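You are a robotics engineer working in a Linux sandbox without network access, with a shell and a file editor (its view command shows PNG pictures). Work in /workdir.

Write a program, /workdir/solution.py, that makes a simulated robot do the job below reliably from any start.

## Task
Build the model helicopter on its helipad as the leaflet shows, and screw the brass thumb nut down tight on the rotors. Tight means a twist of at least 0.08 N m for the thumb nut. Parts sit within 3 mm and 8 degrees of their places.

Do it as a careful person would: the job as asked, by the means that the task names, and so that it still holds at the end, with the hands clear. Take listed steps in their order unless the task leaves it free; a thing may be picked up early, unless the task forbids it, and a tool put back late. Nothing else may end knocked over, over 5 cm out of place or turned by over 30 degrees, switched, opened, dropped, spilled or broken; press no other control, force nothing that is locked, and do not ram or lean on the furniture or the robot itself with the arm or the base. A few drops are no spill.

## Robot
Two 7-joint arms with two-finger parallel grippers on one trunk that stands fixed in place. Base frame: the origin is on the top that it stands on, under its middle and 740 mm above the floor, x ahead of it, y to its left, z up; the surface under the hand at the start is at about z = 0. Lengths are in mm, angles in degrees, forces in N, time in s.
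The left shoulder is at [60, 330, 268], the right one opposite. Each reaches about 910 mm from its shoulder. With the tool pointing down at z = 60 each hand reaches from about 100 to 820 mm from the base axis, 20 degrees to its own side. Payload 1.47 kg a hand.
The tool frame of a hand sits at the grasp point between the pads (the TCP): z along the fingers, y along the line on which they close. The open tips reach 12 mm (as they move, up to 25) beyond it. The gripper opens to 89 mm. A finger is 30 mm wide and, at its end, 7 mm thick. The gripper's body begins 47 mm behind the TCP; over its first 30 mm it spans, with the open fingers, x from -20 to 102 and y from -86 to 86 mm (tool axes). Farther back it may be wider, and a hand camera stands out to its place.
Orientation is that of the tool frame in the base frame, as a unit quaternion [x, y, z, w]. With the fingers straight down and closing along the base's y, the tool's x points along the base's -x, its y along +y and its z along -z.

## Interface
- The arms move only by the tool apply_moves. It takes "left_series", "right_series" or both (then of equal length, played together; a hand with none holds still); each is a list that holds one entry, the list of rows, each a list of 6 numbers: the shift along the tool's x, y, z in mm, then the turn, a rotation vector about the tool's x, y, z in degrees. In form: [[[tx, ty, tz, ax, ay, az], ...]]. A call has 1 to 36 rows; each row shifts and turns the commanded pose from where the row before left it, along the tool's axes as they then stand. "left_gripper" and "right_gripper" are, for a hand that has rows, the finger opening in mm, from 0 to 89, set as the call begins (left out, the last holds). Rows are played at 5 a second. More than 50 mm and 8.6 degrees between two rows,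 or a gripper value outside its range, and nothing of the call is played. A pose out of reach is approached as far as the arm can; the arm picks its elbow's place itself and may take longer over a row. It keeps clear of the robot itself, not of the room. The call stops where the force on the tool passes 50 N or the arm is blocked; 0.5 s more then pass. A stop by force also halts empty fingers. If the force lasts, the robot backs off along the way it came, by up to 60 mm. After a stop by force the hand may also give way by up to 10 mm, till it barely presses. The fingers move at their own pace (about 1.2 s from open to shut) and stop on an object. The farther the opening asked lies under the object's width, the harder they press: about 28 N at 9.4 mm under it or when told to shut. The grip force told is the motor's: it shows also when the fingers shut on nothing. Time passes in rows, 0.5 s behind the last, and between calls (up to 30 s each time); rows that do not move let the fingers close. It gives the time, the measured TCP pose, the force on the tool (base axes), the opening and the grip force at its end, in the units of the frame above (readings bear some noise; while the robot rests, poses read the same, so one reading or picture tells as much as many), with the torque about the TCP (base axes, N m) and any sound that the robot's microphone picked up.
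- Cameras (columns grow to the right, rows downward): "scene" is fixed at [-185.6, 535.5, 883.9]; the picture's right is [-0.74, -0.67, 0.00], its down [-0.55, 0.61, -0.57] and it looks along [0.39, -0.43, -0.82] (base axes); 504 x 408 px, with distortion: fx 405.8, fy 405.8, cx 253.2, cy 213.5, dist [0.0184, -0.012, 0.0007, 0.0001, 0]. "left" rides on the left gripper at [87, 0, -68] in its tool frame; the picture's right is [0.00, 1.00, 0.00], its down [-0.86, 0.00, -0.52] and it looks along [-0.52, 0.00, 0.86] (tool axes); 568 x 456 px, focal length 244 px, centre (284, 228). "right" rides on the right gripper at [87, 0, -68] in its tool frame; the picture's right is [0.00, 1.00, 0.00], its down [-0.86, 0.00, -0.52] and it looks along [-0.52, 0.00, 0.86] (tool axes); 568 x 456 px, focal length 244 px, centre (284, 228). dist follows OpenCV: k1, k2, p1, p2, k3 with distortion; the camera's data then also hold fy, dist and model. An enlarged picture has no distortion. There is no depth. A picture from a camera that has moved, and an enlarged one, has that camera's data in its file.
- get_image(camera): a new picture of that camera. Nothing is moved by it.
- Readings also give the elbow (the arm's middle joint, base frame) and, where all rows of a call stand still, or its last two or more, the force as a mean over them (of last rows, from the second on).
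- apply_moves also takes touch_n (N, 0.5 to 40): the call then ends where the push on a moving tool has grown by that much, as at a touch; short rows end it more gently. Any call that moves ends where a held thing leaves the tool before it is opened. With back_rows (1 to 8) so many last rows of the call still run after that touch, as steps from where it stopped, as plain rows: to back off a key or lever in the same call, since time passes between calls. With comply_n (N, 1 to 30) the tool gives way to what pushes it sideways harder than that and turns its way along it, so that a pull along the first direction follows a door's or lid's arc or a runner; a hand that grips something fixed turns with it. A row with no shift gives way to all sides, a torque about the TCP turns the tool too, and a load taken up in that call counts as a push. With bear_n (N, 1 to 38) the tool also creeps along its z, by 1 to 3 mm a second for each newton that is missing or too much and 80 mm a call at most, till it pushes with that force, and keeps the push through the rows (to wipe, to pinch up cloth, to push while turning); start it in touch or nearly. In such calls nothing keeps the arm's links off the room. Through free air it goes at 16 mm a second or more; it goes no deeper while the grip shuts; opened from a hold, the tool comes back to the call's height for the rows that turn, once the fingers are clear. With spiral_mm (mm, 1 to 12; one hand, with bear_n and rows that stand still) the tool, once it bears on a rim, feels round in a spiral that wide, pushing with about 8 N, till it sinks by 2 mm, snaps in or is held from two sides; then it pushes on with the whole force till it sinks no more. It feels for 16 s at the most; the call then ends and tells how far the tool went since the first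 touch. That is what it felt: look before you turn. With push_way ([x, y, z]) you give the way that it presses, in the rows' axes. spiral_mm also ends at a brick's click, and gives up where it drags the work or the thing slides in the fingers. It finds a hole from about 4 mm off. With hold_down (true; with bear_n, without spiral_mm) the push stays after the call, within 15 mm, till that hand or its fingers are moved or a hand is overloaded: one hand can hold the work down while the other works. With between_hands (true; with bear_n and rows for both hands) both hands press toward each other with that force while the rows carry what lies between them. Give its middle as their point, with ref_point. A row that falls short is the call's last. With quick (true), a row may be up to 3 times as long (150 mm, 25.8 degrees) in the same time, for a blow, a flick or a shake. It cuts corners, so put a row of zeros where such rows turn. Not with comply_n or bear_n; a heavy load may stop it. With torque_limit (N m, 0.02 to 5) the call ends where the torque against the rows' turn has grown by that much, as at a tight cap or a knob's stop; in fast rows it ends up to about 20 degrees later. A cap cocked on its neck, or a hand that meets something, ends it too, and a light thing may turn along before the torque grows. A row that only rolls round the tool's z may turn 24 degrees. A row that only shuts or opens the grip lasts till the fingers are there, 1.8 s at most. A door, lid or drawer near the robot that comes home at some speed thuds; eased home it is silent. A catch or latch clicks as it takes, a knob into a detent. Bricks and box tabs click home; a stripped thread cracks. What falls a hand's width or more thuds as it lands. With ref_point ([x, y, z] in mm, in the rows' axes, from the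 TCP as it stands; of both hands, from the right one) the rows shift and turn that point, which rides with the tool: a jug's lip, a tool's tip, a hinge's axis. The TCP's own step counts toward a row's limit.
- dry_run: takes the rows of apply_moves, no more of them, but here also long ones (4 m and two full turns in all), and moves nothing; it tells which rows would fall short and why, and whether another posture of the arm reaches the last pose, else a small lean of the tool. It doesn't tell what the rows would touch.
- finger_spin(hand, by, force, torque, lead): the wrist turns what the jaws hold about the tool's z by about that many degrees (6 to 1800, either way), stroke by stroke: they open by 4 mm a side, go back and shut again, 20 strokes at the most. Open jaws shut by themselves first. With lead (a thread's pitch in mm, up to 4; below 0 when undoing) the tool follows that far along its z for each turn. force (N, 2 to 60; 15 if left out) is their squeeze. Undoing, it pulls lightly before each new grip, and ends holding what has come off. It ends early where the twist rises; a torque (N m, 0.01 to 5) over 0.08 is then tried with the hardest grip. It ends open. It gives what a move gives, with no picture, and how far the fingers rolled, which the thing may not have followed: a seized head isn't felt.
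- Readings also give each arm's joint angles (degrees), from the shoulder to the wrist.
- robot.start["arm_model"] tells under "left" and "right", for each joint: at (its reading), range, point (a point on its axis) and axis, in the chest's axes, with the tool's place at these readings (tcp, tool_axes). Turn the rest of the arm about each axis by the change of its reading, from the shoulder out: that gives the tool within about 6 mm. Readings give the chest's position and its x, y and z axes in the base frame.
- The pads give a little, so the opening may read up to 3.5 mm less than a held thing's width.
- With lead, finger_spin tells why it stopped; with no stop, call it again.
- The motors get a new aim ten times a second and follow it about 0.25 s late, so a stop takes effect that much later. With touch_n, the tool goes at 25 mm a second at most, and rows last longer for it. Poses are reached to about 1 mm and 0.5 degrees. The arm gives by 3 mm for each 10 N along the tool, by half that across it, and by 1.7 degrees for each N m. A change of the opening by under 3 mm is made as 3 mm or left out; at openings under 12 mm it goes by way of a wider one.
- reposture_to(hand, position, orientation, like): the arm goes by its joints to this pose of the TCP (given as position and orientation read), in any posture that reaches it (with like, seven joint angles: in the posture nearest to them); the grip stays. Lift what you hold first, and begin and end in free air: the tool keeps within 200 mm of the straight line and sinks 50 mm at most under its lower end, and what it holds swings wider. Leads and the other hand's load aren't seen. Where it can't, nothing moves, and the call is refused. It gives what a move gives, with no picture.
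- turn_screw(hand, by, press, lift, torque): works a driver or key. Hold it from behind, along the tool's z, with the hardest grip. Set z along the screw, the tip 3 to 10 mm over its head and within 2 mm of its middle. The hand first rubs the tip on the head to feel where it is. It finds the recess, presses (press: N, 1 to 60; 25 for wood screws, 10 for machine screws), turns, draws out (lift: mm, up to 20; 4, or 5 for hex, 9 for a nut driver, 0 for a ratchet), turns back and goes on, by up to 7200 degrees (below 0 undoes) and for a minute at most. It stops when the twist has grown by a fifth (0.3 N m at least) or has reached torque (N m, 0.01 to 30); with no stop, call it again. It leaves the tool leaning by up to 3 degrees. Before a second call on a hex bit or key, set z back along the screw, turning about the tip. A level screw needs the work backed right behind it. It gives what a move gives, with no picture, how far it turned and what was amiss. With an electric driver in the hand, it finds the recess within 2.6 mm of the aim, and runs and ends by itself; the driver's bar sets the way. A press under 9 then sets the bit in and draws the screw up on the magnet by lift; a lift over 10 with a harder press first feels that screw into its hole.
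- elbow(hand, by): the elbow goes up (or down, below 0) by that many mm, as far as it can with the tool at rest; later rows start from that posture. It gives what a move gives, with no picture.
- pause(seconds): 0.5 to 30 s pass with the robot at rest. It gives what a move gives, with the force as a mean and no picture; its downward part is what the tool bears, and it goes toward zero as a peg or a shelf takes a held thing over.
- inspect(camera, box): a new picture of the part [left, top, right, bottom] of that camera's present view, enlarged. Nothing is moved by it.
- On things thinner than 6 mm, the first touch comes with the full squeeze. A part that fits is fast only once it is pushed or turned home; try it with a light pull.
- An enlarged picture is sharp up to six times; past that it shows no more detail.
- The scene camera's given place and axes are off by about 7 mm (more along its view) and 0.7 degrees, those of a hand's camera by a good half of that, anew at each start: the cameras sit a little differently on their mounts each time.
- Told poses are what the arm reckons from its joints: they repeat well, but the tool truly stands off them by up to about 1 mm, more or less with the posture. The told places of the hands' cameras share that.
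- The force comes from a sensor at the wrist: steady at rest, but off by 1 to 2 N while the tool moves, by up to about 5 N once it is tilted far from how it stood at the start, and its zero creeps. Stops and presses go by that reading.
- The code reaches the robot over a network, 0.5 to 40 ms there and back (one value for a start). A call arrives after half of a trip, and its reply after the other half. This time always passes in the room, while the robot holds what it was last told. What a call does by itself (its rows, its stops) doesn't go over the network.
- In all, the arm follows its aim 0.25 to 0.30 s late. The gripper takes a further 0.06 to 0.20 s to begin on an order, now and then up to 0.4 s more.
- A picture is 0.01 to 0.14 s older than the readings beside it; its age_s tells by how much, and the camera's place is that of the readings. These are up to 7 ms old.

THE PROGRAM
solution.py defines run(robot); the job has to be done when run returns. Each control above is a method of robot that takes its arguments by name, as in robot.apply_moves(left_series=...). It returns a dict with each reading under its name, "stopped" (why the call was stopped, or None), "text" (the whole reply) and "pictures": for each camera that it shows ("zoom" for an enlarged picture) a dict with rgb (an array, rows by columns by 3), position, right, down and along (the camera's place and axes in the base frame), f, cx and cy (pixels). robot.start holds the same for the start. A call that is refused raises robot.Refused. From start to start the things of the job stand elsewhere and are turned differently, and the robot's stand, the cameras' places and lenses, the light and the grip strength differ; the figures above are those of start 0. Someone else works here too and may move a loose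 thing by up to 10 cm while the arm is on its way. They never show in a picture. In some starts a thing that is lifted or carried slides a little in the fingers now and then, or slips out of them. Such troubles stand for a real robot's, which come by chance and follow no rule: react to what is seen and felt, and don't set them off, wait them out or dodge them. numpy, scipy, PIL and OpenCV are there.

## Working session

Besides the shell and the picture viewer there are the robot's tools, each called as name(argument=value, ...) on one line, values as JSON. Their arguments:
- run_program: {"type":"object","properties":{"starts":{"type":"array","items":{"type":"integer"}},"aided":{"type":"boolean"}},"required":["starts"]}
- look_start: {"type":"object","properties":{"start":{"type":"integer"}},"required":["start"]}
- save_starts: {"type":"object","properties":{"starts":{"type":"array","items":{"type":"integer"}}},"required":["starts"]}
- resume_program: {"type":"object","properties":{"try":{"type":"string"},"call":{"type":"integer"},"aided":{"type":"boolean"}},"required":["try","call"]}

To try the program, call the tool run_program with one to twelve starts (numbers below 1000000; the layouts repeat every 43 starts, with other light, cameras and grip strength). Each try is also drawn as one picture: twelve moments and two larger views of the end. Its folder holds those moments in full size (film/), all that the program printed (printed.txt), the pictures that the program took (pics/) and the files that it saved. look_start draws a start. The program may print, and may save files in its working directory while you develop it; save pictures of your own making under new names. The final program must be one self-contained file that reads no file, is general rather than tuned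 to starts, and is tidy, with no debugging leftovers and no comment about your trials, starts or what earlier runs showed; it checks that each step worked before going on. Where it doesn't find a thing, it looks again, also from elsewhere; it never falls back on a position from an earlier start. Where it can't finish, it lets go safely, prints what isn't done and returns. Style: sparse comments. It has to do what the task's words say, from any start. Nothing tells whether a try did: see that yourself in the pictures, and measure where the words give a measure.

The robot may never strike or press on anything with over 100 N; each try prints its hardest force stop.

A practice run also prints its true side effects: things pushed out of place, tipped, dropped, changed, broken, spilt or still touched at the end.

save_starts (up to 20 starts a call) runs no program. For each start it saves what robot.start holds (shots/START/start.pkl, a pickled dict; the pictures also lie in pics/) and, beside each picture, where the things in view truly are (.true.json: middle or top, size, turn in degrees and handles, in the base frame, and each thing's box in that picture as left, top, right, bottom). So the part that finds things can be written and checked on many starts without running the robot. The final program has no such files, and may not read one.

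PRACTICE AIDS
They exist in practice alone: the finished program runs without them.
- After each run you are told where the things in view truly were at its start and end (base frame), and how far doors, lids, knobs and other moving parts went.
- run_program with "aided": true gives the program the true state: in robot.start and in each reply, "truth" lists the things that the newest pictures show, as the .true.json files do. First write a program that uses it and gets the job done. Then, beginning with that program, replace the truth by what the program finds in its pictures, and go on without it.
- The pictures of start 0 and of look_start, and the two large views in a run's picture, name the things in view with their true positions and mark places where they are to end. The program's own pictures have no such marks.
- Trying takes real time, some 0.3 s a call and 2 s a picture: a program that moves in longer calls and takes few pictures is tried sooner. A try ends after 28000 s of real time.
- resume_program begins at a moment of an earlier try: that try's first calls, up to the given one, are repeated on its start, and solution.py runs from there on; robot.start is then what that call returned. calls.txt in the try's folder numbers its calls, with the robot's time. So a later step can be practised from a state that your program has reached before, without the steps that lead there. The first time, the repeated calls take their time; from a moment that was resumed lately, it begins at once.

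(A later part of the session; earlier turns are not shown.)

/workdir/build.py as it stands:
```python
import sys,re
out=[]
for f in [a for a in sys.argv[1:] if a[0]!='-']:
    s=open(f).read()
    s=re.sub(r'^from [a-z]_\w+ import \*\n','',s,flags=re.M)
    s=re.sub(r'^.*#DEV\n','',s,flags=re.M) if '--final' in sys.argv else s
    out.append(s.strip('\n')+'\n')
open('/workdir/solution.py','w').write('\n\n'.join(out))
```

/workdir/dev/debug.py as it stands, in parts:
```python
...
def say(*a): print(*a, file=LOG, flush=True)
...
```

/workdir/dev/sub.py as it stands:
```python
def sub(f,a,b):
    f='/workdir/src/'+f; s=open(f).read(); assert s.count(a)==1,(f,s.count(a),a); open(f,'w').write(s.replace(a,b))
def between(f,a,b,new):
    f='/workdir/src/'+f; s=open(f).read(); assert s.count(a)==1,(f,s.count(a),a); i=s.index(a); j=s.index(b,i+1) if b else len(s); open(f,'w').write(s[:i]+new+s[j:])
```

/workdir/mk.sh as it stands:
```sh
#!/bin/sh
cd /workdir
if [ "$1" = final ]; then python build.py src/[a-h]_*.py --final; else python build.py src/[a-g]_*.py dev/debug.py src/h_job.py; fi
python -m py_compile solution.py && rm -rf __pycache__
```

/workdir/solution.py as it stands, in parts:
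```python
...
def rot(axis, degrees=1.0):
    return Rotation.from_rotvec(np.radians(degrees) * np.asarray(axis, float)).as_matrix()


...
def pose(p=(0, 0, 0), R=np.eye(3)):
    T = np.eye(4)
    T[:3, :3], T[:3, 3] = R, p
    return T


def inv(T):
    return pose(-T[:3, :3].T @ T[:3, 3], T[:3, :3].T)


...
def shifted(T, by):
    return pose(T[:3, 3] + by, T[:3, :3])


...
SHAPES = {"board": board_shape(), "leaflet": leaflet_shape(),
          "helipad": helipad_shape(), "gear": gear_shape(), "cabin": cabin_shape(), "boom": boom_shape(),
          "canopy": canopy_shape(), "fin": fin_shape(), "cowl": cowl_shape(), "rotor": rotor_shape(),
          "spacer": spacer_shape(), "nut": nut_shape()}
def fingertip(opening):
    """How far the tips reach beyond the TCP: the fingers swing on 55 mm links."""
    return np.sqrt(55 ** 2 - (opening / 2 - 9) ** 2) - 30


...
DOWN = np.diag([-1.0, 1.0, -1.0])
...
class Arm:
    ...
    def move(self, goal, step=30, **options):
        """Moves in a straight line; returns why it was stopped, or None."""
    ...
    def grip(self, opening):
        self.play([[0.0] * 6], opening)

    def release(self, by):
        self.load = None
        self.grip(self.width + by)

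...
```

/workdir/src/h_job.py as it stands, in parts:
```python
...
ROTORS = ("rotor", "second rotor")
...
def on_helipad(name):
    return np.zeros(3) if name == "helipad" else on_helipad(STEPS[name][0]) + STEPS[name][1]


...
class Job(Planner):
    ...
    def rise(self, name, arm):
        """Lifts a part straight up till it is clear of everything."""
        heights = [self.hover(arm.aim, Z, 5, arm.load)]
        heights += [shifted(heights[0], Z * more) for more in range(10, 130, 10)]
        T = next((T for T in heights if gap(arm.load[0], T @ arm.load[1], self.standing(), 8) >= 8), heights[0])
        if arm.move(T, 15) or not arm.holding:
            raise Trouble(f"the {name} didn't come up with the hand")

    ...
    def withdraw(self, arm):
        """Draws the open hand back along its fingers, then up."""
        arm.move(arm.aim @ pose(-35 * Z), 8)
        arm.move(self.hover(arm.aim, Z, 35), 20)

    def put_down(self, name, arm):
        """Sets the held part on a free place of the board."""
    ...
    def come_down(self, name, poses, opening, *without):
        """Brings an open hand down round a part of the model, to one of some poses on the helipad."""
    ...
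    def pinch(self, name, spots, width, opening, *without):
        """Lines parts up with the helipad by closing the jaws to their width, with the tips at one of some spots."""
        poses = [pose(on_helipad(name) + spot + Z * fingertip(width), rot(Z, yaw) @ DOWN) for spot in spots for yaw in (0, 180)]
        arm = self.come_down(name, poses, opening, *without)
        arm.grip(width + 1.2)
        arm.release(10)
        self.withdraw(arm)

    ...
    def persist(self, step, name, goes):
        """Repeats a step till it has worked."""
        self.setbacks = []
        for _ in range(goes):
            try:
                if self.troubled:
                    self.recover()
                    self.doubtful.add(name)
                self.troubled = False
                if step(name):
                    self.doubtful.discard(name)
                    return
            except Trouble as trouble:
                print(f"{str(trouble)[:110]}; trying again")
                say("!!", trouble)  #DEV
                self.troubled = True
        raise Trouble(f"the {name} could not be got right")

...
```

```bash
cd /workdir; cat src/e_room.py src/f_find.py
```

```text
from d_arm import *


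# The room kept, on the way through the air, in the order of Room.spare.
MARGINS = (12, 10, 10, 8, 12, 18)


def ball_gap(a, b):
    return (np.linalg.norm(a[:, None, :3] - b[:, :3], axis=2) - a[:, None, 3] - b[:, 3]).min()


def sighting(point, distance, yaw, lean, aside=0):
    """A tool pose from which the camera has the point in the field that the hand leaves free."""
    R = rot(Z, yaw) @ rot(Y, lean) @ DOWN
    return pose(point - R @ (rot(X, aside) @ rot(Y, -15) @ Z * distance + CAMERA[:3, 3]), R)


class Room:
    """What stands where, and how the arms get about without meeting it."""

    def __init__(self, robot):
        readings = dict(robot.start)
        self.arms = [Arm(robot, side, readings) for side in ("left", "right")]
        self.things, self.plinths = {}, [(PLINTH, pose(arm.base * (1, 1, 0))) for arm in self.arms]
        self.wall = max(510, np.max(self.arms[0].balls(self.arms[0].joints) @ (0, 1, 0, 1)) + 10)
        self.back, self.floor = 640, 122
        self.chance = np.random.default_rng(0)

    def other(self, arm):
        return self.arms[arm is self.arms[0]]

    def standing(self, *without):
        return [thing for name, thing in self.things.items() if name not in without]

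    def obstacles(self, *without):
        return [TABLE, TRUNK] + self.plinths + self.standing(*without)

    def arm_gaps(self, arm, q, idle):
        """The room to spare between the arm and the idle arm, itself, the walls and the things."""
        own, other = arm.balls(q), self.other(arm).balls(idle)
        things = min(np.min(shape.distance(apply(inv(T), own[9:21, :3])) - own[9:21, 3])
                     for shape, T in [TABLE, TRUNK] + self.standing())
        return np.array([min(ball_gap(own[9:], other[3:]), ball_gap(own[9:21], other[:3])),
                         min(ball_gap(own[15:], own[3:9]), ball_gap(own[15:21], own[:3])),
                         ball_gap(own[11:15], own[23:]), np.min((self.back, self.wall) - own[3:, :2] - own[3:, 3:]),
                         things])

    def posture(self, arm, T, near=None):
        """A clear posture for a tool pose, or None; with near, one that follows on from those joint angles."""
        options = arm.postures(T) if near is None else (arm.solve(T, near, held) for held in (2, None))
        idle = self.other(arm).rest
        return next((q for q in options if q is not None and self.arm_gaps(arm, q, idle).min() > 15), None)

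    def hand_gap(self, T, opening, load, enough=30):
        """The room to spare round a hand and its load on their way through the air."""
        bodies = [(hand_shape(round(opening)), T)] + ([(load[0], T @ load[1])] if load else [])
        return min(min(gap(shape, P, self.obstacles(), enough), apply(P, shape.points)[:, 2].min() - self.floor + 18)
                   for shape, P in bodies)

    def spare(self, arm, q):
        return np.r_[self.arm_gaps(arm, q, self.other(arm).joints), self.hand_gap(arm.forward(q)[0], arm.width, arm.load)]

    def stops(self, arm, start, q):
        """Postures that a way might lead through: the two ends, these raised, and others round its middle."""
        middle = np.r_[(start[0] + q[0]) / 2, -25, 0, 105, (start[4] + q[4]) / 2, 100, (start[6] + q[6]) / 2]
        raised = [arm.solve(shifted(arm.forward(end)[0], Z * by), end) for end in (start, q) for by in (70, 160)]
        yield [start, q, arm.rest, middle] + [stop for stop in raised if stop is not None]
        for wider in (0.5, 1, 1.5):
            stops = start + self.chance.uniform(0, 1, (60, 1)) * (q - start)
            stops += wider * self.chance.normal(0, (30, 20, 30, 20, 30, 25, 0), stops.shape)
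            stops = np.clip(stops, arm.range[:, 0] + 12, arm.range[:, 1] - 12)
            yield [stop for stop in stops if 30 < stop[3] < 165 and np.all(arm.forward(stop)[1][3:, ::2] > (0, 250))]

    def route(self, arm, q):
        """The stops on the shortest clear way to a posture."""
        def clear(joints):
            needed = [spare + 0.2 * np.abs(joints - end).max() for end, spare in ends]
            return np.all(self.spare(arm, joints) >= np.min([MARGINS, *needed], 0))

        @functools.lru_cache(maxsize=None)
        def passable(i, j):
            shares = np.linspace(0, 1, int(np.abs(stops[j] - stops[i]).max() / 6) + 3)[1:-1]
            return all(clear(stops[i] + (stops[j] - stops[i]) * share) for share in self.chance.permutation(shares))

        ends, stops = [(end, self.spare(arm, end) - 4) for end in (arm.joints, q)], []
        for more in self.stops(arm, arm.joints, q):
            stops += filter(clear, more)
            lengths = np.abs(np.array(stops)[:, None] - stops).max(2) + 50
            for _ in range(400):
                after, way = dijkstra(lengths, indices=1, return_predecessors=True)[1], [0]
                while after[way[-1]] >= 0:
                    way.append(after[way[-1]])
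                if way[-1] != 1:
                    break
                blocked = next((leg for leg in zip(way, way[1:]) if not passable(*sorted(leg))), None)
                if blocked is None:
                    return [stops[i] for i in way[1:-1]]
                lengths[blocked] = lengths[blocked[::-1]] = 0
        raise NoWay(f"no clear way for the {arm.side} arm")

    def travel(self, arm, q, goal=None):
        for stop in self.route(arm, q):
            arm.swing(stop)
        arm.swing(q, goal)

    def retire(self, arm):
        if np.abs(arm.joints - arm.rest)[[1, 3]].max() > 8:
            self.travel(arm, arm.rest)

    def go(self, arm, T, q):
        self.retire(self.other(arm))
        self.travel(arm, q, T)

    def in_sight(self, arm, q, pts, without):
        """The share of the points that no arm or thing hides from the camera."""
        eye = apply(arm.forward(q)[0], CAMERA[:3, 3])
        balls = np.vstack([arm.balls(q)[:18], self.other(arm).balls(self.other(arm).rest)])
        t = np.clip((balls[:, :3] - eye) @ (pts - eye).T / np.sum((pts - eye) ** 2, 1), 0, 1)
        hidden = (np.linalg.norm(eye + t[..., None] * (pts - eye) - balls[:, None, :3], axis=2) < balls[:, 3:]).any(0)
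        for shape, T in self.standing("board", *without):
            hidden |= shape.hides(apply(inv(T), pts), apply(inv(T), eye))
        return 1 - hidden.mean()

    def observe(self, pts, name=None, earlier=(), arms=None, leans=(15, 0, -12, 35), yaws=range(0, 360, 45)):
        """A view of some points, taken from a direction well apart from those of the earlier views."""
        middle = (pts.min(0) + pts.max(0)) / 2
        distance = np.clip(2 * np.linalg.norm(pts - middle, axis=1).max(), 225, 330)
        options = []
        for arm, yaw, lean, aside in itertools.product(arms or self.arms, yaws, leans, (0, -22, 22)):
            T = sighting(middle, distance, yaw, lean, aside)
            apart = min([angle(apply(T, CAMERA[:3, 3]) - middle, view.eye - middle) for view in earlier] + [38])
            way = np.linalg.norm(T[:3, 3] - arm.tool[:3, 3]) + np.linalg.norm(rotvec(arm.tool.T @ T))
            options.append((way + 25 * (38 - apart) + 2 * abs(aside) + 2 * abs(lean - 8), len(options), arm, T))
        found = []
        for cost, index, arm, T in sorted(options):
            if found and cost > min(found)[0] or len(found) > 15:
                break
            q = self.posture(arm, T) if self.hand_gap(T, arm.width, arm.load) > 20 else None
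            if q is not None:
                cost += 300 * (q[5] < 0) + 1500 * (1 - self.in_sight(arm, q, pts[::len(pts) // 40 + 1], [name]))
                found.append((cost + 0.5 * np.abs(q - arm.joints).max(), index, arm, T, q))
        for _, _, arm, T, q in sorted(found):
            try:
                self.go(arm, T, q)
                return arm.look(pts, 25)
            except Trouble:
                continue
        raise Trouble("no place to look from")
from e_room import *

# A colour is a stretch in (log red/green, log blue/green), its width, and a range of log brightness.
COLOURS = {"green": ((-0.56, -0.12), (-0.3, -0.25), 0.08, 2.8, 6), "blue": ((-0.75, 0.45), (-0.3, 0.28), 0.12, 2, 6),
           "slate": ((-0.2, 0.04), (0.06, -0.06), 0.08, 3, 6), "grey": ((-0.2, 0.06), (0.05, -0.03), 0.08, 3.7, 5.4),
           "dark": ((-0.14, -0.03), (0.05, 0), 0.09, 1, 4.4), "white": ((-0.08, 0), (0.08, -0.1), 0.07, 4.6, 6),
           "steel": ((-0.3, 0.12), (0.04, -0.04), 0.09, 3.7, 6), "red": ((0.55, -0.1), (1.4, -0.25), 0.14, 2, 6),
           "orange": ((0.62, -0.6), (0.9, -1.15), 0.12, 3.2, 6), "wood": ((0.12, -0.2), (0.25, -0.5), 0.1, 3.6, 6),
           "yellow": ((0.12, -0.72), (0.25, -1.6), 0.12, 4, 6), "brass": ((-0.12, -0.62), (0.2, -1.6), 0.22, 2.6, 6)}

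# Each thing's telling colour, the middle and the radius of that patch.
PATCHES = {"leaflet": ("white", (0, 0, 0), 200), "helipad": ("slate", (0, 0, 18), 110), "gear": ("dark", (0, 0, 10), 28),
           "cabin": ("grey", (0, 0, 28), 45), "boom": ("orange", (-27, 0, 12), 22), "canopy": ("blue", (-3, 0, 14), 16),
           "fin": ("red", (1, 0, 14), 14), "cowl": ("white", (0, 0, 12), 20), "rotor": ("yellow", (96, 0, 9), 8),
           "spacer": ("steel", (0, 0, 8), 7), "nut": ("brass", (0, 0, 9), 11)}
ROUND = ("spacer", "nut")
# Turned over about a line at this height, these parts look the same or nearly so.
TURNOVER = {"cowl": 8, "spacer": 6, "rotor": 9.5, "nut": 8.5}


def likeness(rgb, colour):
    a, b, width, darkest, brightest = COLOURS[colour]
    log = np.log(rgb + np.float32(6))
    chroma, along = log[..., ::2] - log[..., 1:2] - np.float32(a), np.subtract(b, a, dtype=np.float32)
    off = chroma - np.clip(chroma @ along / (along @ along), 0, 1)[..., None] * along
    beyond = log.mean(-1) - np.clip(log.mean(-1), darkest, brightest)
    return np.exp(-0.5 * (off[..., 0] ** 2 + off[..., 1] ** 2) / width ** 2 - 12 * beyond ** 2)


def coloured(view, shape, T, others=()):
    """How well the colours in the view agree with a shape's, or None if it is out of sight."""
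    pts, normals, colours = shape.skin
    facing = np.sum(unit(apply(inv(T), view.eye) - pts) * normals, 1)
    k = np.flatnonzero((facing > 0.1) & view.clear(apply(T, pts), [(shape, T), *others]))
    if len(k) < 8:
        return None
    rgb = sample(view.image, view.project(apply(T, pts[k]))[None])[0]
    return sum(likeness(rgb, c) @ (facing[k] * (colours[k] == c)) for c in set(colours[k])) / facing[k].sum()


@functools.lru_cache(maxsize=None)
class Balance:
    """For directions of a part that may point up: which rest it falls into, and how surely."""

    def __init__(self, kind):
        shape = SHAPES[kind]
        volumes = [ConvexHull(s.points).volume for s in shape.solids]
        self.centre = np.average([s.points.mean(0) for s in shape.solids], 0, volumes)
        planes = ConvexHull(shape.points - self.centre).equations
        turn, z = np.arange(900) * np.pi * (3 - 5 ** 0.5), np.linspace(-0.999, 0.999, 900)
        ups = np.c_[np.sqrt(1 - z ** 2) * np.cos(turn), np.sqrt(1 - z ** 2) * np.sin(turn), z]
        if kind == "rotor":
            ups = np.vstack([ups, [rot(X, roll) @ Z for roll in range(1, 360, 3)]])
        rests = ups
        for _ in range(12):
            rests = -planes[np.argmax(rests @ planes[:, :3].T / planes[:, 3], 1), :3]
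        self.stable = unit(np.unique(rests.round(3), axis=0))
        self.ups, rests = np.vstack([self.stable, ups]), np.vstack([self.stable, rests])
        self.fall, self.tilt = (np.degrees(np.arccos(np.clip(c, -1, 1))) for c in (np.sum(self.ups * rests, 1), rests[:, 2]))
        nearest_worse = np.where(self.tilt > self.tilt[:, None] + 20, self.ups @ self.ups.T, -1).max(1)
        self.margin, self.depth = np.degrees(np.arccos(nearest_worse)), -np.min(shape.points @ self.ups.T, 0)


def attitudes(kind, toppled):
    """How a thing may lie, apart from turns about the vertical."""
    if not toppled:
        return [np.eye(3)]
    ways = (0,) if kind in ROUND else (0, 180) if kind == "rotor" else range(0, 360, 45)
    ups, found = [rot(rot(Z, way) @ X, tilt) @ Z for tilt in (25, 50) for way in ways], [Z]
    for up in [*Balance(kind).stable, *ups]:
        if all(angle(up, S[:3, :3] @ other) > 12 for other in found for S in likenesses(kind)):
            found.append(up)
    return [swing(up, Z) for up in found[1:]]


class Scan:
    """Coarse maps of the edges and colours in a view, over which the outline of one kind of thing is slid."""

    def __init__(self, view, kind):
        self.view, self.kind, self.shape = view, kind, SHAPES[kind]
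        self.cell = float(np.clip(self.shape.radius / 25, 1.2, 4))
        size = np.round(view.size * min(1, view.mm_per_pixel(view.on_level(view.size / 2, 8)) / self.cell)).astype(int)
        self.zoom = size / view.size
        image = cv2.resize(view.image, size, interpolation=cv2.INTER_AREA)
        gx, gy = (cv2.Sobel(np.log(image + 20), cv2.CV_32F, *d, scale=1 / 8) for d in ((1, 0), (0, 1)))
        total = np.sum(gx ** 2 + gy ** 2, 2) + 1e-9
        self.edge = np.clip(np.sqrt(total) / 0.2 - 0.15, 0, 1)
        self.colours = sorted(set(self.shape.skin[2]))
        maps = [self.edge * (np.sum((gx * np.cos(a) + gy * np.sin(a)) ** 2, 2) / total) ** 3
                for a in np.arange(8) * np.pi / 8]
        maps = [0.5 * (m + cv2.dilate(m, np.ones((3, 3)))) for m in maps] + [likeness(image, c) for c in self.colours]
        self.patch = likeness(image, PATCHES[kind][0])
        self.reach = int((7 + 0.45 * PATCHES[kind][2]) / self.cell)
        self.windows = np.lib.stride_tricks.sliding_window_view(
            np.pad(np.float32(maps), [(0, 0)] + [(2 * self.reach + 1,) * 2] * 2), (2 * self.reach + 1,) * 2, (1, 2))

    def cells(self, pts):
        return (self.view.project(pts) + 0.5) * self.zoom - 0.5

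    def seeds(self, allowed, known, count):
        """Pixels where the thing's colour gathers, apart from the known things, with the strength of each."""
        pixels = (np.moveaxis(np.indices(self.edge.shape)[::-1], 0, -1) + 0.5) / self.zoom - 0.5
        free = allowed(self.view.on_level(pixels, 8)).astype(np.float32)
        for shape, T in self.view.blockers + list(known):
            for solid in shape.solids:
                pts = apply(T, solid.points)
                if self.view.mm_per_pixel(pts).min() * self.view.f > 10:
                    outline = cv2.convexHull(np.round(self.cells(pts)).astype(np.int32))
                    cv2.fillConvexPoly(free, outline, 0.3 if solid.colour == "slate" else 0)
                    cv2.polylines(free, [outline], True, 0, 3)
        radius = PATCHES[self.kind][2] / self.cell
        patch, edge = (cv2.GaussianBlur(m * free, (0, 0), r * radius) for m, r in ((self.patch, 0.5), (self.edge, 0.7)))
        evidence = patch * np.minimum(edge, 1.5 / radius)
        for _ in range(count):
            y, x = np.unravel_index(evidence.argmax(), evidence.shape)
            if evidence[y, x] > 0.02 / radius:
                yield evidence[y, x], pixels[y, x]
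            cv2.circle(evidence, (int(x), int(y)), int(max(1.3 * radius, 1.5 * self.reach)), 0, -1)

    def slide(self, T):
        """The best score of the outline at a pose when shifted a little across the picture, and that pose."""
        shape, eye = self.shape, apply(inv(T), self.view.eye)
        k, outline = shape.seen_edges(eye, 160)
        u = self.cells(apply(T, shape.at[k]))
        along = self.cells(apply(T, shape.at[k] + shape.tangent[k])) - u
        channel = np.round(np.arctan2(-along[:, 0], along[:, 1]) * 8 / np.pi).astype(int) % 8
        weight = np.linalg.norm(along, axis=1) * np.where(outline | (shape.bright[k] != 0), 1, 0.4)
        pts, normals, colours = (column[::2] for column in shape.skin)
        facing = np.sum(unit(eye - pts) * normals, 1)
        front = facing > 0.1
        u = np.clip(np.round(np.vstack([u, self.cells(apply(T, pts[front]))])).astype(int) + self.reach + 1,
                    0, np.array(self.windows.shape[2:0:-1]) - 1)
        channel = np.r_[channel, 8 + np.searchsorted(self.colours, colours[front])]
        weight = np.r_[weight / weight.sum(), 0.4 * facing[front] / facing[front].sum()].astype(np.float32)
        score = np.tensordot(weight, self.windows[channel, u[:, 1], u[:, 0]], 1)
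        shift = (np.array(np.unravel_index(score.argmax(), score.shape))[::-1] - self.reach) / self.zoom
        middle = apply(T, shape.middle)
        return score.max(), shifted(T, self.view.on_level(self.view.project(middle) + shift, middle[2]) - middle)

    def guesses(self, pixel, ground, toppled, count):
        """The likeliest poses of the thing, lying on a level with its patch near the pixel."""
        shape, found = self.shape, []
        for R in attitudes(self.kind, toppled):
            turns = 1 if self.kind in ROUND and abs(R[2, 2]) > 0.99 else int(1.8 * shape.radius / self.cell) + 4
            lift, patch = ground - (shape.points @ R[2]).min(), R @ PATCHES[self.kind][1]
            for turn in (rot(Z, 360 * i / turns) for i in range(turns)):
                found.append(self.slide(pose(self.view.on_level(pixel, lift + patch[2]) - turn @ patch, turn @ R)))
        best = []
        for _, T in sorted(found, key=lambda pair: -pair[0]):
            if len(best) < count and all(differ(self.kind, T, other) > 25 for other in best):
                best.append(T)
        return best


def likenesses(kind):
    """The turns about a part's upright axis that leave it looking the same."""
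    step = 15 if kind in ROUND else 180 if kind in ("gear", "rotor") else 360
    return [pose(R=rot(Z, yaw)) for yaw in range(0, 360, step)]


def differ(kind, A, B):
    """The angle between two attitudes of a part, as far as it shows."""
    if kind in ROUND:
        return angle(A[:3, 2], B[:3, 2])
    return min(np.linalg.norm(rotvec(inv(A) @ B @ S)) for S in likenesses(kind))


def judged(shape, fit, views, others=(), bonus=0):
    """The fit with its merit: mostly the share of edges met, partly the colours."""
    tints = [t for t in (coloured(view, shape, fit.pose, others) for view in views) if t is not None]
    fit.tint = np.mean(tints) if tints else 0
    fit.merit = fit.support + 0.3 * fit.tint + bonus
    return fit


def ranked(fits):
    return sorted(fits, key=lambda fit: -fit.merit)


def locked(shape, guess, views, off, **options):
    """The best of several fits that start a little to each side, so that lines side by side aren't mixed up."""
    fits = [Fit(shape, shifted(guess, off * way), views, (1.6 * off, off, 2, 1.5), **options)
            for way in (0 * X, X + Y, X - Y, Y - X, -X - Y)]
    return max(fits, key=lambda fit: fit.support)


def kind_of(name):
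    return name.split()[-1]


class Bench(Room):
    """Finds the things on the table and keeps track of them."""

    def __init__(self, robot):
        super().__init__(robot)
        self.panoramas, self.leads, self.merits, self.play = [], {}, {}, 3
        self.last = {}  #DEV

    def ground(self, pts, inset=0):
        """The height of the table, the board or the helipad under some points."""
        height = np.zeros(np.shape(pts)[:-1])
        for name, count in ("board", 3), ("helipad", 1):
            if name in self.things:
                shape, T = self.things[name]
                local = apply(inv(T), pts)
                for solid in shape.solids[:count]:
                    low, high = solid.points.min(0), solid.points.max(0)
                    within = np.all(((local > low + inset) & (local < high - inset))[..., :2], -1)
                    height = np.where(within, pts[..., 2] + (high[2] - local[..., 2]) / T[2, 2], height)
        return height

    def clearance(self, shape, T, inset=0):
        pts = apply(T, shape.probes)
        return np.min(pts[:, 2] - self.ground(pts, inset))

    def on_table(self, pts):
        x, y = pts[..., 0], pts[..., 1]
        return (x > 0) & (x < self.back) & (y < self.wall - 4) & (y > self.things["board"][1][1, 3] - 590)

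    def resting(self, kind, fit, views, known):
        """The fit made anew with the thing lying on the ground, and flat on it if the views allow that."""
        shape, T, loose = SHAPES[kind], fit.pose, 0.02 if len(views) == 1 or self.play > 1 else 1.0
        middle = apply(T, shape.middle)
        ray = middle - min(views, key=lambda view: -view.clear(apply(T, shape.probes)).sum()).eye
        up = T[:3, :3] @ (Z if T[2, 2] > 0.85 else max(Balance(kind).stable, key=lambda up: up @ T[2, :3]))
        flat = pose(middle - swing(up, Z) @ middle, swing(up, Z)) @ T
        options = [(T, (3, 3, 0.3 + loose, 5, 5, 5), 0)] + [(flat, (3, 3, 0.05, 0.05, 0.05, 5), 0.05)] * int(up[2] > 0.85)
        fits = []
        for guess, spread, bonus in options:
            guess = shifted(guess, -ray / ray[2] * np.clip(self.clearance(shape, guess, 2), -14, 14))
            refit = Fit(shape, guess, views, (3, 2, 1.5, 1.2), spread, others=known, play=self.play + 0.3)
            astray = np.clip(abs(self.clearance(shape, refit.pose, 2)) - 1 - self.play, 0, 3.5)
            fits.append(judged(shape, refit, views, known, bonus - 0.04 * astray))
        sunk = max(0, -self.clearance(shape, T, 2) - 1 - self.play)
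        return ranked(fits + [judged(shape, fit, views, known, -0.15 - 0.05 * sunk)])[0]

    def spot(self, name, views, allowed, toppled, seeds=3, guesses=()):
        """Fits of a thing at the likely places in some views, the best first."""
        kind, shape, things = kind_of(name), SHAPES[kind_of(name)], self.standing(name, "board")
        known, guesses = things + self.plinths + [TRUNK], list(guesses)
        scans = [Scan(view, kind) for view in views]
        places = [(*seed, scan) for scan in scans for seed in scan.seeds(allowed, known, seeds)]
        for strength, pixel, scan in places:
            if strength > 0.1 * max(place[0] for place in places):
                ground = 8 if kind == "helipad" else float(self.ground(scan.view.on_level(pixel, 12)))
                guesses += scan.guesses(pixel, ground, False, 2)
                guesses += scan.guesses(pixel, ground, True, 6) if toppled else []

        def fitted(poses, reaches):
            return [judged(shape, Fit(shape, T, views, reaches, (10, 10, 4, 8, 8, 10), others=known, play=self.play),
                           views, known) for T in poses]

        fits = ranked(fitted(guesses, (8, 5, 3, 2, 1.5, 1.2)))[:6]
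        if kind == "helipad":
            return fits
        if kind in ("rotor", "boom"):
            fits = ranked(fits + fitted([fit.pose @ pose(X * by) for fit in fits[:2] for by in (-9, 9)], (5, 3, 2, 1.2)))[:6]
        if kind in TURNOVER:
            fits += fitted([fit.pose @ pose((0, 0, 2 * TURNOVER[kind]), rot(X, 180)) for fit in fits[:3]], (3, 2, 1.2))
            fits = [fit for fit in fits if kind in ("rotor", "nut") or fit.pose[2, 2] > -0.2]
        fits = [self.resting(kind, fit, views, known) for fit in fits]
        for fit in fits:
            shown = max(view.clear(apply(fit.pose, shape.skin[0]), known).mean() for view in views)
            fit.merit -= max(0, 0.5 - shown) + 0.3 * (gap(shape, fit.pose, things, 0) < -5 - self.play)
        return ranked(fits)

    def find_parts(self, names, seeds=3):
        """Finds loose parts in the panoramas: first those that plainly stand upright, then the rest."""
        for name in names:
            self.things.pop(name, None)
        for toppled, needed in (False, 0.88), (True, 0.6):
            for name in sorted(names, key=lambda name: -SHAPES[kind_of(name)].radius):
                if name not in self.things:
                    fits = self.spot(name, self.panoramas, self.on_table, toppled, seeds + toppled)
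                    self.leads[name] = [fit.pose for fit in fits if fit.merit > 0.55]
                    self.last[name] = fits  #DEV
                    if fits and fits[0].merit > needed:
                        self.things[name], self.merits[name] = (SHAPES[kind_of(name)], fits[0].pose), fits[0].merit

    def measure(self, name, views, guess):
        """Fits of a part near a guess in close views, the best first."""
        shape = SHAPES[kind_of(name)]
        middle = apply(guess, shape.middle)

        def near(pts):
            return np.linalg.norm((pts - middle)[..., :2], axis=-1) < shape.radius + 25

        fits = self.spot(name, views, near, False, 1, [guess])
        if fits and fits[0].merit > 0.95 and fits[0].pose[2, 2] > 0.9999:
            return fits
        return self.spot(name, views, near, True, 2, [guess])

    def find_room(self):
        """Finds the board, the walls and the leaflet in the panoramas."""
        seen = {}
        for view, colour in itertools.product(self.panoramas, ("green", "blue")):
            mask = cv2.morphologyEx(np.uint8(likeness(view.image[::4, ::4], colour) > 0.1), cv2.MORPH_OPEN, np.ones((5, 5)))
            _, labels, stats, _ = cv2.connectedComponentsWithStats(mask)
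            for label in np.flatnonzero(stats[1:, cv2.CC_STAT_AREA] > 900) + 1:
                pts = view.on_level(np.argwhere(labels == label)[:, ::-1] * 4, 8 if colour == "green" else 0)
                if colour == "blue" and np.median(pts[:, 1]) > 450 or colour == "green" and pts[:, 1].max() > -400:
                    seen.setdefault(colour, []).append(pts)
        if "green" not in seen:
            raise Trouble("the board isn't in sight")
        middle, size, yaw = cv2.minAreaRect(np.float32(np.vstack(seen["green"])[:, :2]))
        guess = pose((*middle, 0), rot(Z, (yaw + 45) % 90 - 45))
        flat = (20, 20, 0.01, 0.01, 0.01, 5)
        board = locked(SHAPES["board"], guess, self.panoramas, 6, spread=flat, play=self.play).pose
        self.things["board"], self.back = (SHAPES["board"], board), board[0, 3] + 380
        self.wall = np.percentile(np.vstack(seen["blue"])[:, 1], 0.3) - 5 if "blue" in seen else board[1, 3] + 580
        fits = [Fit(SHAPES["leaflet"], board @ pose((175, y, 0), rot(Z, yaw)), self.panoramas, (25, 15, 8, 4, 2), flat,
                    play=self.play) for y in range(-75, 76, 25) for yaw in (-5, 0, 5)]
        self.things["leaflet"] = SHAPES["leaflet"], max(fits, key=lambda fit: fit.support).pose
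        return max(f.support for f in fits)  #DEV

    def calibrate(self, arm, views):
        """Works out how the arm's camera truly sits from views of the helipad."""
        shape, T = self.things["helipad"]
        singles = [locked(shape, Fit(shape, T, [view], (14, 9, 6), (10, 10, 3, 2, 2, 2)).pose, [view], 2.5,
                          spread=(10, 10, 6, 2, 2, 2)) for view in views]
        matches = [fit.edges[0] for fit in singles if fit.support > 0.5]
        views = [edges.view for edges in matches]
        if len(views) < 3:
            raise Trouble(f"the {arm.side} camera shows too little of the helipad")
        free = Fit(shape, T, views, (30, 10, 4, 2), calibrate=True, matches=matches)
        del self.things["helipad"]
        lying, spread = shifted(free.pose, -Z * (self.clearance(shape, free.pose, 2) + 0.6)), (20, 20, 0.5, 20, 20, 20)
        rough = Fit(shape, lying, views, (10, 4, 2), spread, calibrate=True, matches=matches)
        final = Fit(shape, rough.pose, views, (1.5, 1.2, 1), spread, calibrate=True)
        arm.mount = arm.mount @ free.mount @ rough.mount @ final.mount
        say("calibrated", len(views), free.pose[2, 3].round(1), final.pose[2, 3].round(1), free.mount[:3, 3], arm.mount[:3, 3])  #DEV
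        self.things["helipad"] = shape, final.pose
        return final  #DEV
```

```bash
cd /workdir; cat dev/debug.py | head -80; cat > tmp/probe_rec.py <<'E'
class Saboteur(Job):
    done = set()
    def install(self, name):
        super().install(name)
        if name in self.done: return
        self.done = self.done | {name}
        if name == "cabin":
            say("SABOTAGE drag helipad")
            arm = self.come_down("cabin", [pose(on_helipad("cabin") + (18, 0, 24 + fingertip(44)), rot(Z, yaw) @ DOWN) for yaw in (0, 180)], 60)
            arm.grip(30)
            arm.move(shifted(arm.aim @ pose(R=rot(Z, 6)), (25, 12, 0)), 3)
            arm.release(12); self.withdraw(arm)
        if name == "cowl":
            say("SABOTAGE take boom off")
            keep = self.things["boom"]
            arm = self.come_down("boom", [pose(on_helipad("boom") + (15, 0, 4 + fingertip(21)), rot(Z, yaw) @ DOWN) for yaw in (0, 180)], 36)
            arm.grip(8)
            arm.load, arm.span = (SHAPES["boom"], inv(arm.tool) @ keep[1]), arm.width
            del self.things["boom"]
            arm.move(shifted(arm.aim, Z * 15), 3)
            self.rise("boom", arm); self.put_down("boom", arm)
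            self.things["boom"] = keep; self.doubtful.discard("boom")
    def fasten(self, name):
        if "skew" not in self.done:
            self.done = self.done | {"skew"}
            say("SABOTAGE skew rotors")
            self.pinch(ROTORS[0], [(-60, 9, 1), (60, 9, 1)], 12.8, 50, ROTORS[1])
        return super().fasten(name)
Job = Saboteur
E
python - <<'E'
import sys; sys.path.insert(0,'dev')
from sub import sub
sub('h_job.py','''            except Trouble as trouble:
                print(f"{str(trouble)[:110]}; trying again")''','''            except (Trouble, ValueError, LookupError, ArithmeticError) as trouble:  # also a fit that had nothing to go on
                print(f"{str(trouble).split(';')[0]}; trying again")
                if not isinstance(trouble, Trouble): import traceback; say("!! CRASH", traceback.format_exc())  #DEV''')
E
./mk.sh && cat tmp/probe_rec.py >> solution.py
```

```text
import pickle, os, time
np.set_printoptions(precision=1, suppress=True, linewidth=200)
LOG = open("log.txt", "w"); NOTES = [0]
def say(*a): print(*a, file=LOG, flush=True)
def overlay(v, items, others=()):
    im = np.ascontiguousarray((255*(v.rgb[:, :, ::-1]/255.)**.65).astype(np.uint8))
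    for (sh, T), col in zip(items, [(255, 0, 255), (0, 255, 255)]):
        k, _ = sh.seen_edges(apply(inv(T), v.eye)); p = apply(T, sh.at[k]); p = p[v.clear(p, others)]
        for u in v.project(p): cv2.circle(im, tuple(int(x) for x in np.round(u*8)), 6, col, -1, cv2.LINE_AA, 3)
    return im
def note(job, tag, name, fit, views, before=None, arm=None):
    NOTES[0] += 1; n = NOTES[0]
    sh = SHAPES[kind_of(name)] if isinstance(name, str) else name; label = name if isinstance(name, str) else ""
    s = f"#{n} {tag} {label}"
    if fit is not None:
        s += f" s{fit.support:.2f} c{getattr(fit,'tint',0):.2f} n{fit.seen:.0f}"
        if len(fit.supports) > 1: s += f" {np.round(fit.supports, 2).tolist()}"
        if before is not None:
            A = hand_axes(arm.tool) if arm else np.eye(3); piv = apply(inv(before), apply(arm.tool, 20*Z)) if arm else sh.middle if label else on_helipad("cowl")
            s += f" d{(apply(fit.pose, piv)-apply(before, piv))@A} r{rotvec(fit.pose[:3,:3]@before[:3,:3].T)@A}"
        else: s += f" at {apply(fit.pose, sh.middle)} tilt {angle(fit.pose[:3,2], Z):.0f}"
    say(s)
    os.makedirs("n", exist_ok=True)
    for i, v in enumerate(views):
        im = overlay(v, [(sh, fit.pose)] if fit is not None else [])
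        cv2.putText(im, f"{n} {tag} {label}", (4, 18), 0, .6, (0, 255, 255), 2); cv2.imwrite(f"n/{n:03d}_{i}.jpg", im)
    key = lambda shape: next((k for k, x in SHAPES.items() if x is shape), None)
    vs = [dict(png=cv2.imencode(".png", v.rgb)[1], f=v.f, c=v.centre, told=v.told, camera=v.camera,
               blockers=[(key(b) or next(w for w in range(90) if hand_shape(w, "camera") is b), T) for b, T in v.blockers]) for v in views]
    pickle.dump(dict(tag=tag, name=label, pose=None if fit is None else fit.pose, before=before, views=vs, built=list(job.built),
                     things={k: T for k, (_, T) in job.things.items()}, tool=arm and arm.tool, wall=job.wall), open(f"n/{n:03d}.pkl", "wb"))
def desc(pl, name, p, seat):
    h = p.hold; T = (pl.seat(name)@p.goal if seat else p.goal)@h.tool; tip = h.tool[:3, :3].T@(apply(h.tool, [0, 0, fingertip(h.grip.width)])-h.grip.middle)
    return f"{'seat' if seat else 'ASIDE'} {p.arm.side[0]} c{p.cost:.0f}/{h.cost:.0f} w{h.grip.width:.0f}+{p.opening-round(h.grip.width)} lean {angle(h.pick[:3,2],-Z):.0f}>{angle(T[:3,2],-Z):.0f} s{tip[0]:.0f} d{tip[2]:.1f} at {pl.things[name][1][:3,3]}"
def checkpoint(job):
    state = dict(things={k: T for k, (_, T) in job.things.items()}, mounts=[a.mount for a in job.arms], clock=job.arms[0].readings["clock"],
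                 **{k: getattr(job, k) for k in ("built", "doubtful", "surveys", "wall", "back", "floor", "play", "leads", "merits", "anchor")})
    pickle.dump(state, open(f"cp_{job.built[-1].replace(' ', '_')}.pkl", "wb"))
    say("checkpoint", job.built[-1], state["clock"], "cpu %.0f" % time.process_time())
def restore(job):
    if job.arms[0].readings["clock"] < 1: return False
    state = pickle.load(open(open("/workdir/dev/resume.txt").read().strip(), "rb"))
    for k, T in state.pop("things").items(): job.put(k, T)
    for a, m in zip(job.arms, state.pop("mounts")): a.mount = m
    job.__dict__.update(state); return True
def report(job):
    seen = {}
    for c in ("scene", "left", "right"):
        for t in job.arms[0].robot.get_image(camera=c).get("truth") or []: seen[t["name"], tuple(t["centre"])] = t
    pad = next((t for t in seen.values() if t["name"] == "helipad"), None)
    if pad is None: return
    P = job.things["helipad"][1]; out = []
    names = {"landing gear": "gear", "tail boom": "boom", "tail fin": "fin", "engine cowl": "cowl", "rotor spacer": "spacer", "thumb nut": "nut"}
    for t in seen.values():
        k = names.get(t["name"], t["name"]); at = (np.array(t["centre"]) - pad["centre"]) @ P[:3, :3] + SHAPES["helipad"].middle
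        if k == "rotor" and at[2] > 111: k = "second rotor"
        if k not in STEPS: continue
        d = at - on_helipad(k) - SHAPES[kind_of(k)].middle + (k == "nut") * 6.4 * Z; yaw = (t["yaw"] - pad["yaw"] + 180) % 360 - 180
        if kind_of(k) in ("gear", "rotor"): yaw = (yaw + 90) % 180 - 90
        out.append(f"{k[-7:]} {np.linalg.norm(d):.1f}/{0 if k in ROUND else yaw:.0f}" + ("/TILT" if abs(t["tilt"] - pad["tilt"]) > 4 else ""))
    say("TRUTH", len(out), "; ".join(out), "clock", job.arms[0].readings["clock"])
```

run_program(starts=[86,89], aided=true)

```text
start 86: the program ran to its end; ended at 206 s after 149 calls; force stops 0; side effects: none; picture: runs/049_start86/film.png
truly, at the start (base frame, mm): helipad middle [203.0, 125.0, 37.0], turned -91.0 degrees; landing gear middle [213.0, 336.0, 16.0], turned 76.0 degrees; cabin middle [189.0, 463.0, 63.0], turned 128.0 degrees; canopy middle [205.0, -138.0, 21.0], turned -66.0 degrees; tail boom middle [357.0, 382.0, 22.0], turned 59.0 degrees; tail fin middle [183.0, -291.0, 14.0], turned 79.0 degrees; engine cowl middle [264.0, -84.0, 16.0], turned 87.0 degrees; rotor middle [328.0, 106.0, 15.0], turned -108.0 degrees; rotor middle [314.0, -235.0, 15.0], turned 0.0 degrees; rotor spacer middle [296.0, 251.0, 14.0], turned 71.0 degrees; thumb nut middle [268.0, -154.0, 15.0], turned 39.0 degrees; helicopter leaflet middle [536.0, 74.0, 133.0], turned -89.0 degrees; helicopter project board middle [271.0, 123.0, 6.0], turned -91.0 degrees
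truly, at the end (base frame, mm): helipad middle [203.0, 125.0, 37.0], turned -91.0 degrees; landing gear middle [202.0, 75.0, 34.0], turned 89.0 degrees; cabin middle [202.0, 72.0, 96.0], turned -91.0 degrees; canopy middle [205.0, -138.0, 21.0], turned -66.0 degrees; tail boom middle [357.0, 382.0, 22.0], turned 59.0 degrees; tail fin middle [183.0, -291.0, 14.0], turned 79.0 degrees; engine cowl middle [264.0, -84.0, 16.0], turned 87.0 degrees; rotor middle [328.0, 106.0, 15.0], turned -108.0 degrees; rotor middle [314.0, -235.0, 15.0], turned 0.0 degrees; rotor spacer middle [296.0, 251.0, 14.0], turned 71.0 degrees; thumb nut middle [268.0, -154.0, 15.0], turned 39.0 degrees
Not finished: the right hand was held up: stopped in row 9 (right hand): the force on the tool changed by as much as was asked; the commanded pose now lies on the row's line, as far along as the tool got. Parts not on: boom, canopy, cowl, fin, rotor, spacer, second rotor, nut. The nut is not tight.

start 89: the program ran to its end; ended at 258 s after 194 calls; force stops 0; side effects: none; picture: runs/049_start89/film.png
truly, at the start (base frame, mm): helipad middle [191.0, 149.0, 34.0], turned -32.0 degrees; landing gear middle [350.0, 343.0, 16.0], turned 60.0 degrees; cabin middle [337.0, 507.0, 63.0], turned -75.0 degrees; tail boom middle [428.0, 476.0, 22.0], turned 88.0 degrees; tail fin middle [267.0, 4.0, 25.0], turned -170.0 degrees; engine cowl middle [489.0, -118.0, 13.0], turned -24.0 degrees; rotor middle [400.0, 175.0, 15.0], turned -90.0 degrees; rotor middle [473.0, 71.0, 15.0], turned 87.0 degrees; rotor spacer middle [484.0, 370.0, 9.0], turned -4.0 degrees; thumb nut middle [339.0, -74.0, 15.0], turned 138.0 degrees; helicopter leaflet middle [604.0,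 149.0, 133.0], turned -90.0 degrees; helicopter project board middle [335.0, 155.0, 6.0], turned -90.0 degrees
truly, at the end (base frame, mm): helipad middle [192.0, 149.0, 35.0], turned -32.0 degrees; landing gear middle [234.0, 123.0, 33.0], turned 148.0 degrees; cabin middle [234.0, 121.0, 95.0], turned -33.0 degrees; canopy middle [227.0, -191.0, 21.0], turned 128.0 degrees; tail boom middle [428.0, 476.0, 22.0], turned 88.0 degrees; tail fin middle [267.0, 4.0, 25.0], turned -170.0 degrees; engine cowl middle [489.0, -118.0, 13.0], turned -24.0 degrees; rotor middle [400.0, 175.0, 15.0], turned -90.0 degrees; rotor middle [473.0, 71.0, 15.0], turned 87.0 degrees; rotor spacer middle [484.0, 370.0, 9.0], turned -3.0 degrees; thumb nut middle [339.0, -74.0, 15.0], turned 138.0 degrees
the gear isn't where it was; trying again
Not finished: the right hand was held up: stopped in row 10 (right hand): the force on the tool changed by as much as was asked; the commanded pose now lies on the row's line, as far along as the tool got. Parts not on: boom, canopy, cowl, fin, rotor, spacer, second rotor, nut. The nut is not tight.
```

```bash
cd /workdir; sed -i 's/(18, 0, 24 + fingertip(44))/(28, 0, 28 + fingertip(44))/' tmp/probe_rec.py; ./mk.sh && cat tmp/probe_rec.py >> solution.py
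```

```text
(no output)
```

run_program(starts=[86,88], aided=true)

```text
start 86: the program ran to its end; ended at 3157 s after 1911 calls; force stops 0; side effects: none; picture: runs/050_start86/film.png
truly, at the start (base frame, mm): helipad middle [203.0, 125.0, 37.0], turned -91.0 degrees; landing gear middle [213.0, 336.0, 16.0], turned 76.0 degrees; cabin middle [189.0, 463.0, 63.0], turned 128.0 degrees; canopy middle [205.0, -138.0, 21.0], turned -66.0 degrees; tail boom middle [357.0, 382.0, 22.0], turned 59.0 degrees; tail fin middle [183.0, -291.0, 14.0], turned 79.0 degrees; engine cowl middle [264.0, -84.0, 16.0], turned 87.0 degrees; rotor middle [328.0, 106.0, 15.0], turned -108.0 degrees; rotor middle [314.0, -235.0, 15.0], turned 0.0 degrees; rotor spacer middle [296.0, 251.0, 14.0], turned 71.0 degrees; thumb nut middle [268.0, -154.0, 15.0], turned 39.0 degrees; helicopter leaflet middle [536.0, 74.0, 133.0], turned -89.0 degrees; helicopter project board middle [271.0, 123.0, 6.0], turned -91.0 degrees
truly, at the end (base frame, mm): helipad middle [230.0, 136.0, 37.0], turned -94.0 degrees; landing gear middle [226.0, 86.0, 34.0], turned 85.0 degrees; cabin middle [226.0, 83.0, 96.0], turned -95.0 degrees; canopy middle [222.0, 36.0, 70.0], turned -95.0 degrees; tail boom middle [234.0, 184.0, 77.0], turned -95.0 degrees; tail fin middle [234.0, 184.0, 97.0], turned -95.0 degrees; engine cowl middle [226.0, 89.0, 91.0], turned -95.0 degrees; rotor middle [328.0, 106.0, 15.0], turned -108.0 degrees; rotor middle [314.0, -235.0, 15.0], turned 0.0 degrees; rotor spacer middle [302.0, 250.0, 14.0], turned 63.0 degrees; thumb nut middle [268.0, -154.0, 15.0], turned 39.0 degrees
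the helipad has moved; trying again
the boom isn't where it was; trying again
the fin is nowhere to be seen; trying again
the fin is nowhere to be seen; trying again
the fin is nowhere to be seen; trying again
the fin is nowhere to be seen; trying again
the fin is nowhere to be seen; trying again
the fin is nowhere to be seen; trying again
the fin is nowhere to be seen; trying again
the fin is nowhere to be seen; trying again
the fin is nowhere to be seen; trying again
the fin is nowhere to be seen; trying again
the fin is nowhere to be seen; trying again
the fin is nowhere to be seen; trying again
the fin is nowhere to be seen; trying again
the fin is nowhere to be seen; trying again
the fin is nowhere to be seen; trying again
the fin is nowhere to be seen; trying again
the fin is nowhere to be seen; trying again
the fin is nowhere to be seen; trying again
Not finished: the fin could not be got right. Parts not on: fin, rotor, spacer, second rotor, nut. The nut is not tight.

start 88: the program ran to its end; ended at 1387 s after 947 calls; force stops 0; side effects: none; picture: runs/050_start88/film.png
truly, at the start (base frame, mm): helipad middle [232.0, -57.0, 37.0], turned 104.0 degrees; landing gear middle [402.0, 193.0, 16.0], turned -46.0 degrees; cabin middle [281.0, 211.0, 63.0], turned -84.0 degrees; canopy middle [200.0, -283.0, 21.0], turned 161.0 degrees; tail boom middle [438.0, 330.0, 20.0], turned -61.0 degrees; tail fin middle [257.0, -431.0, 19.0], turned 89.0 degrees; engine cowl middle [327.0, -294.0, 16.0], turned -9.0 degrees; rotor middle [393.0, -7.0, 15.0], turned 82.0 degrees; rotor middle [442.0, -330.0, 15.0], turned -94.0 degrees; rotor spacer middle [225.0, 239.0, 14.0], turned -47.0 degrees; thumb nut middle [302.0, -374.0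, 15.0], turned 2.0 degrees; helicopter leaflet middle [598.0, -2.0, 133.0], turned -87.0 degrees; helicopter project board middle [331.0, -35.0, 6.0], turned -90.0 degrees
truly, at the end (base frame, mm): helipad middle [246.0, -48.0, 37.0], turned 97.0 degrees; landing gear middle [240.0, 2.0, 34.0], turned 97.0 degrees; cabin middle [240.0, 5.0, 96.0], turned 98.0 degrees; canopy middle [232.0, 51.0, 70.0], turned 99.0 degrees; tail boom middle [254.0, -96.0, 77.0], turned 97.0 degrees; tail fin middle [261.0, -150.0, 97.0], turned 97.0 degrees; engine cowl middle [240.0, -3.0, 91.0], turned 99.0 degrees; rotor middle [240.0, 1.0, 106.0], turned -82.0 degrees; rotor middle [240.0, 2.0, 132.0], turned -82.0 degrees; thumb nut middle [240.0, 2.0, 146.0], turned -125.0 degrees
the helipad has moved; trying again
the canopy didn't come up with the hand; trying again
the canopy didn't come up with the hand; trying again
the boom isn't where it was; trying again
the boom didn't come up with the hand; trying again
The helicopter is built and its nut is tight.
```

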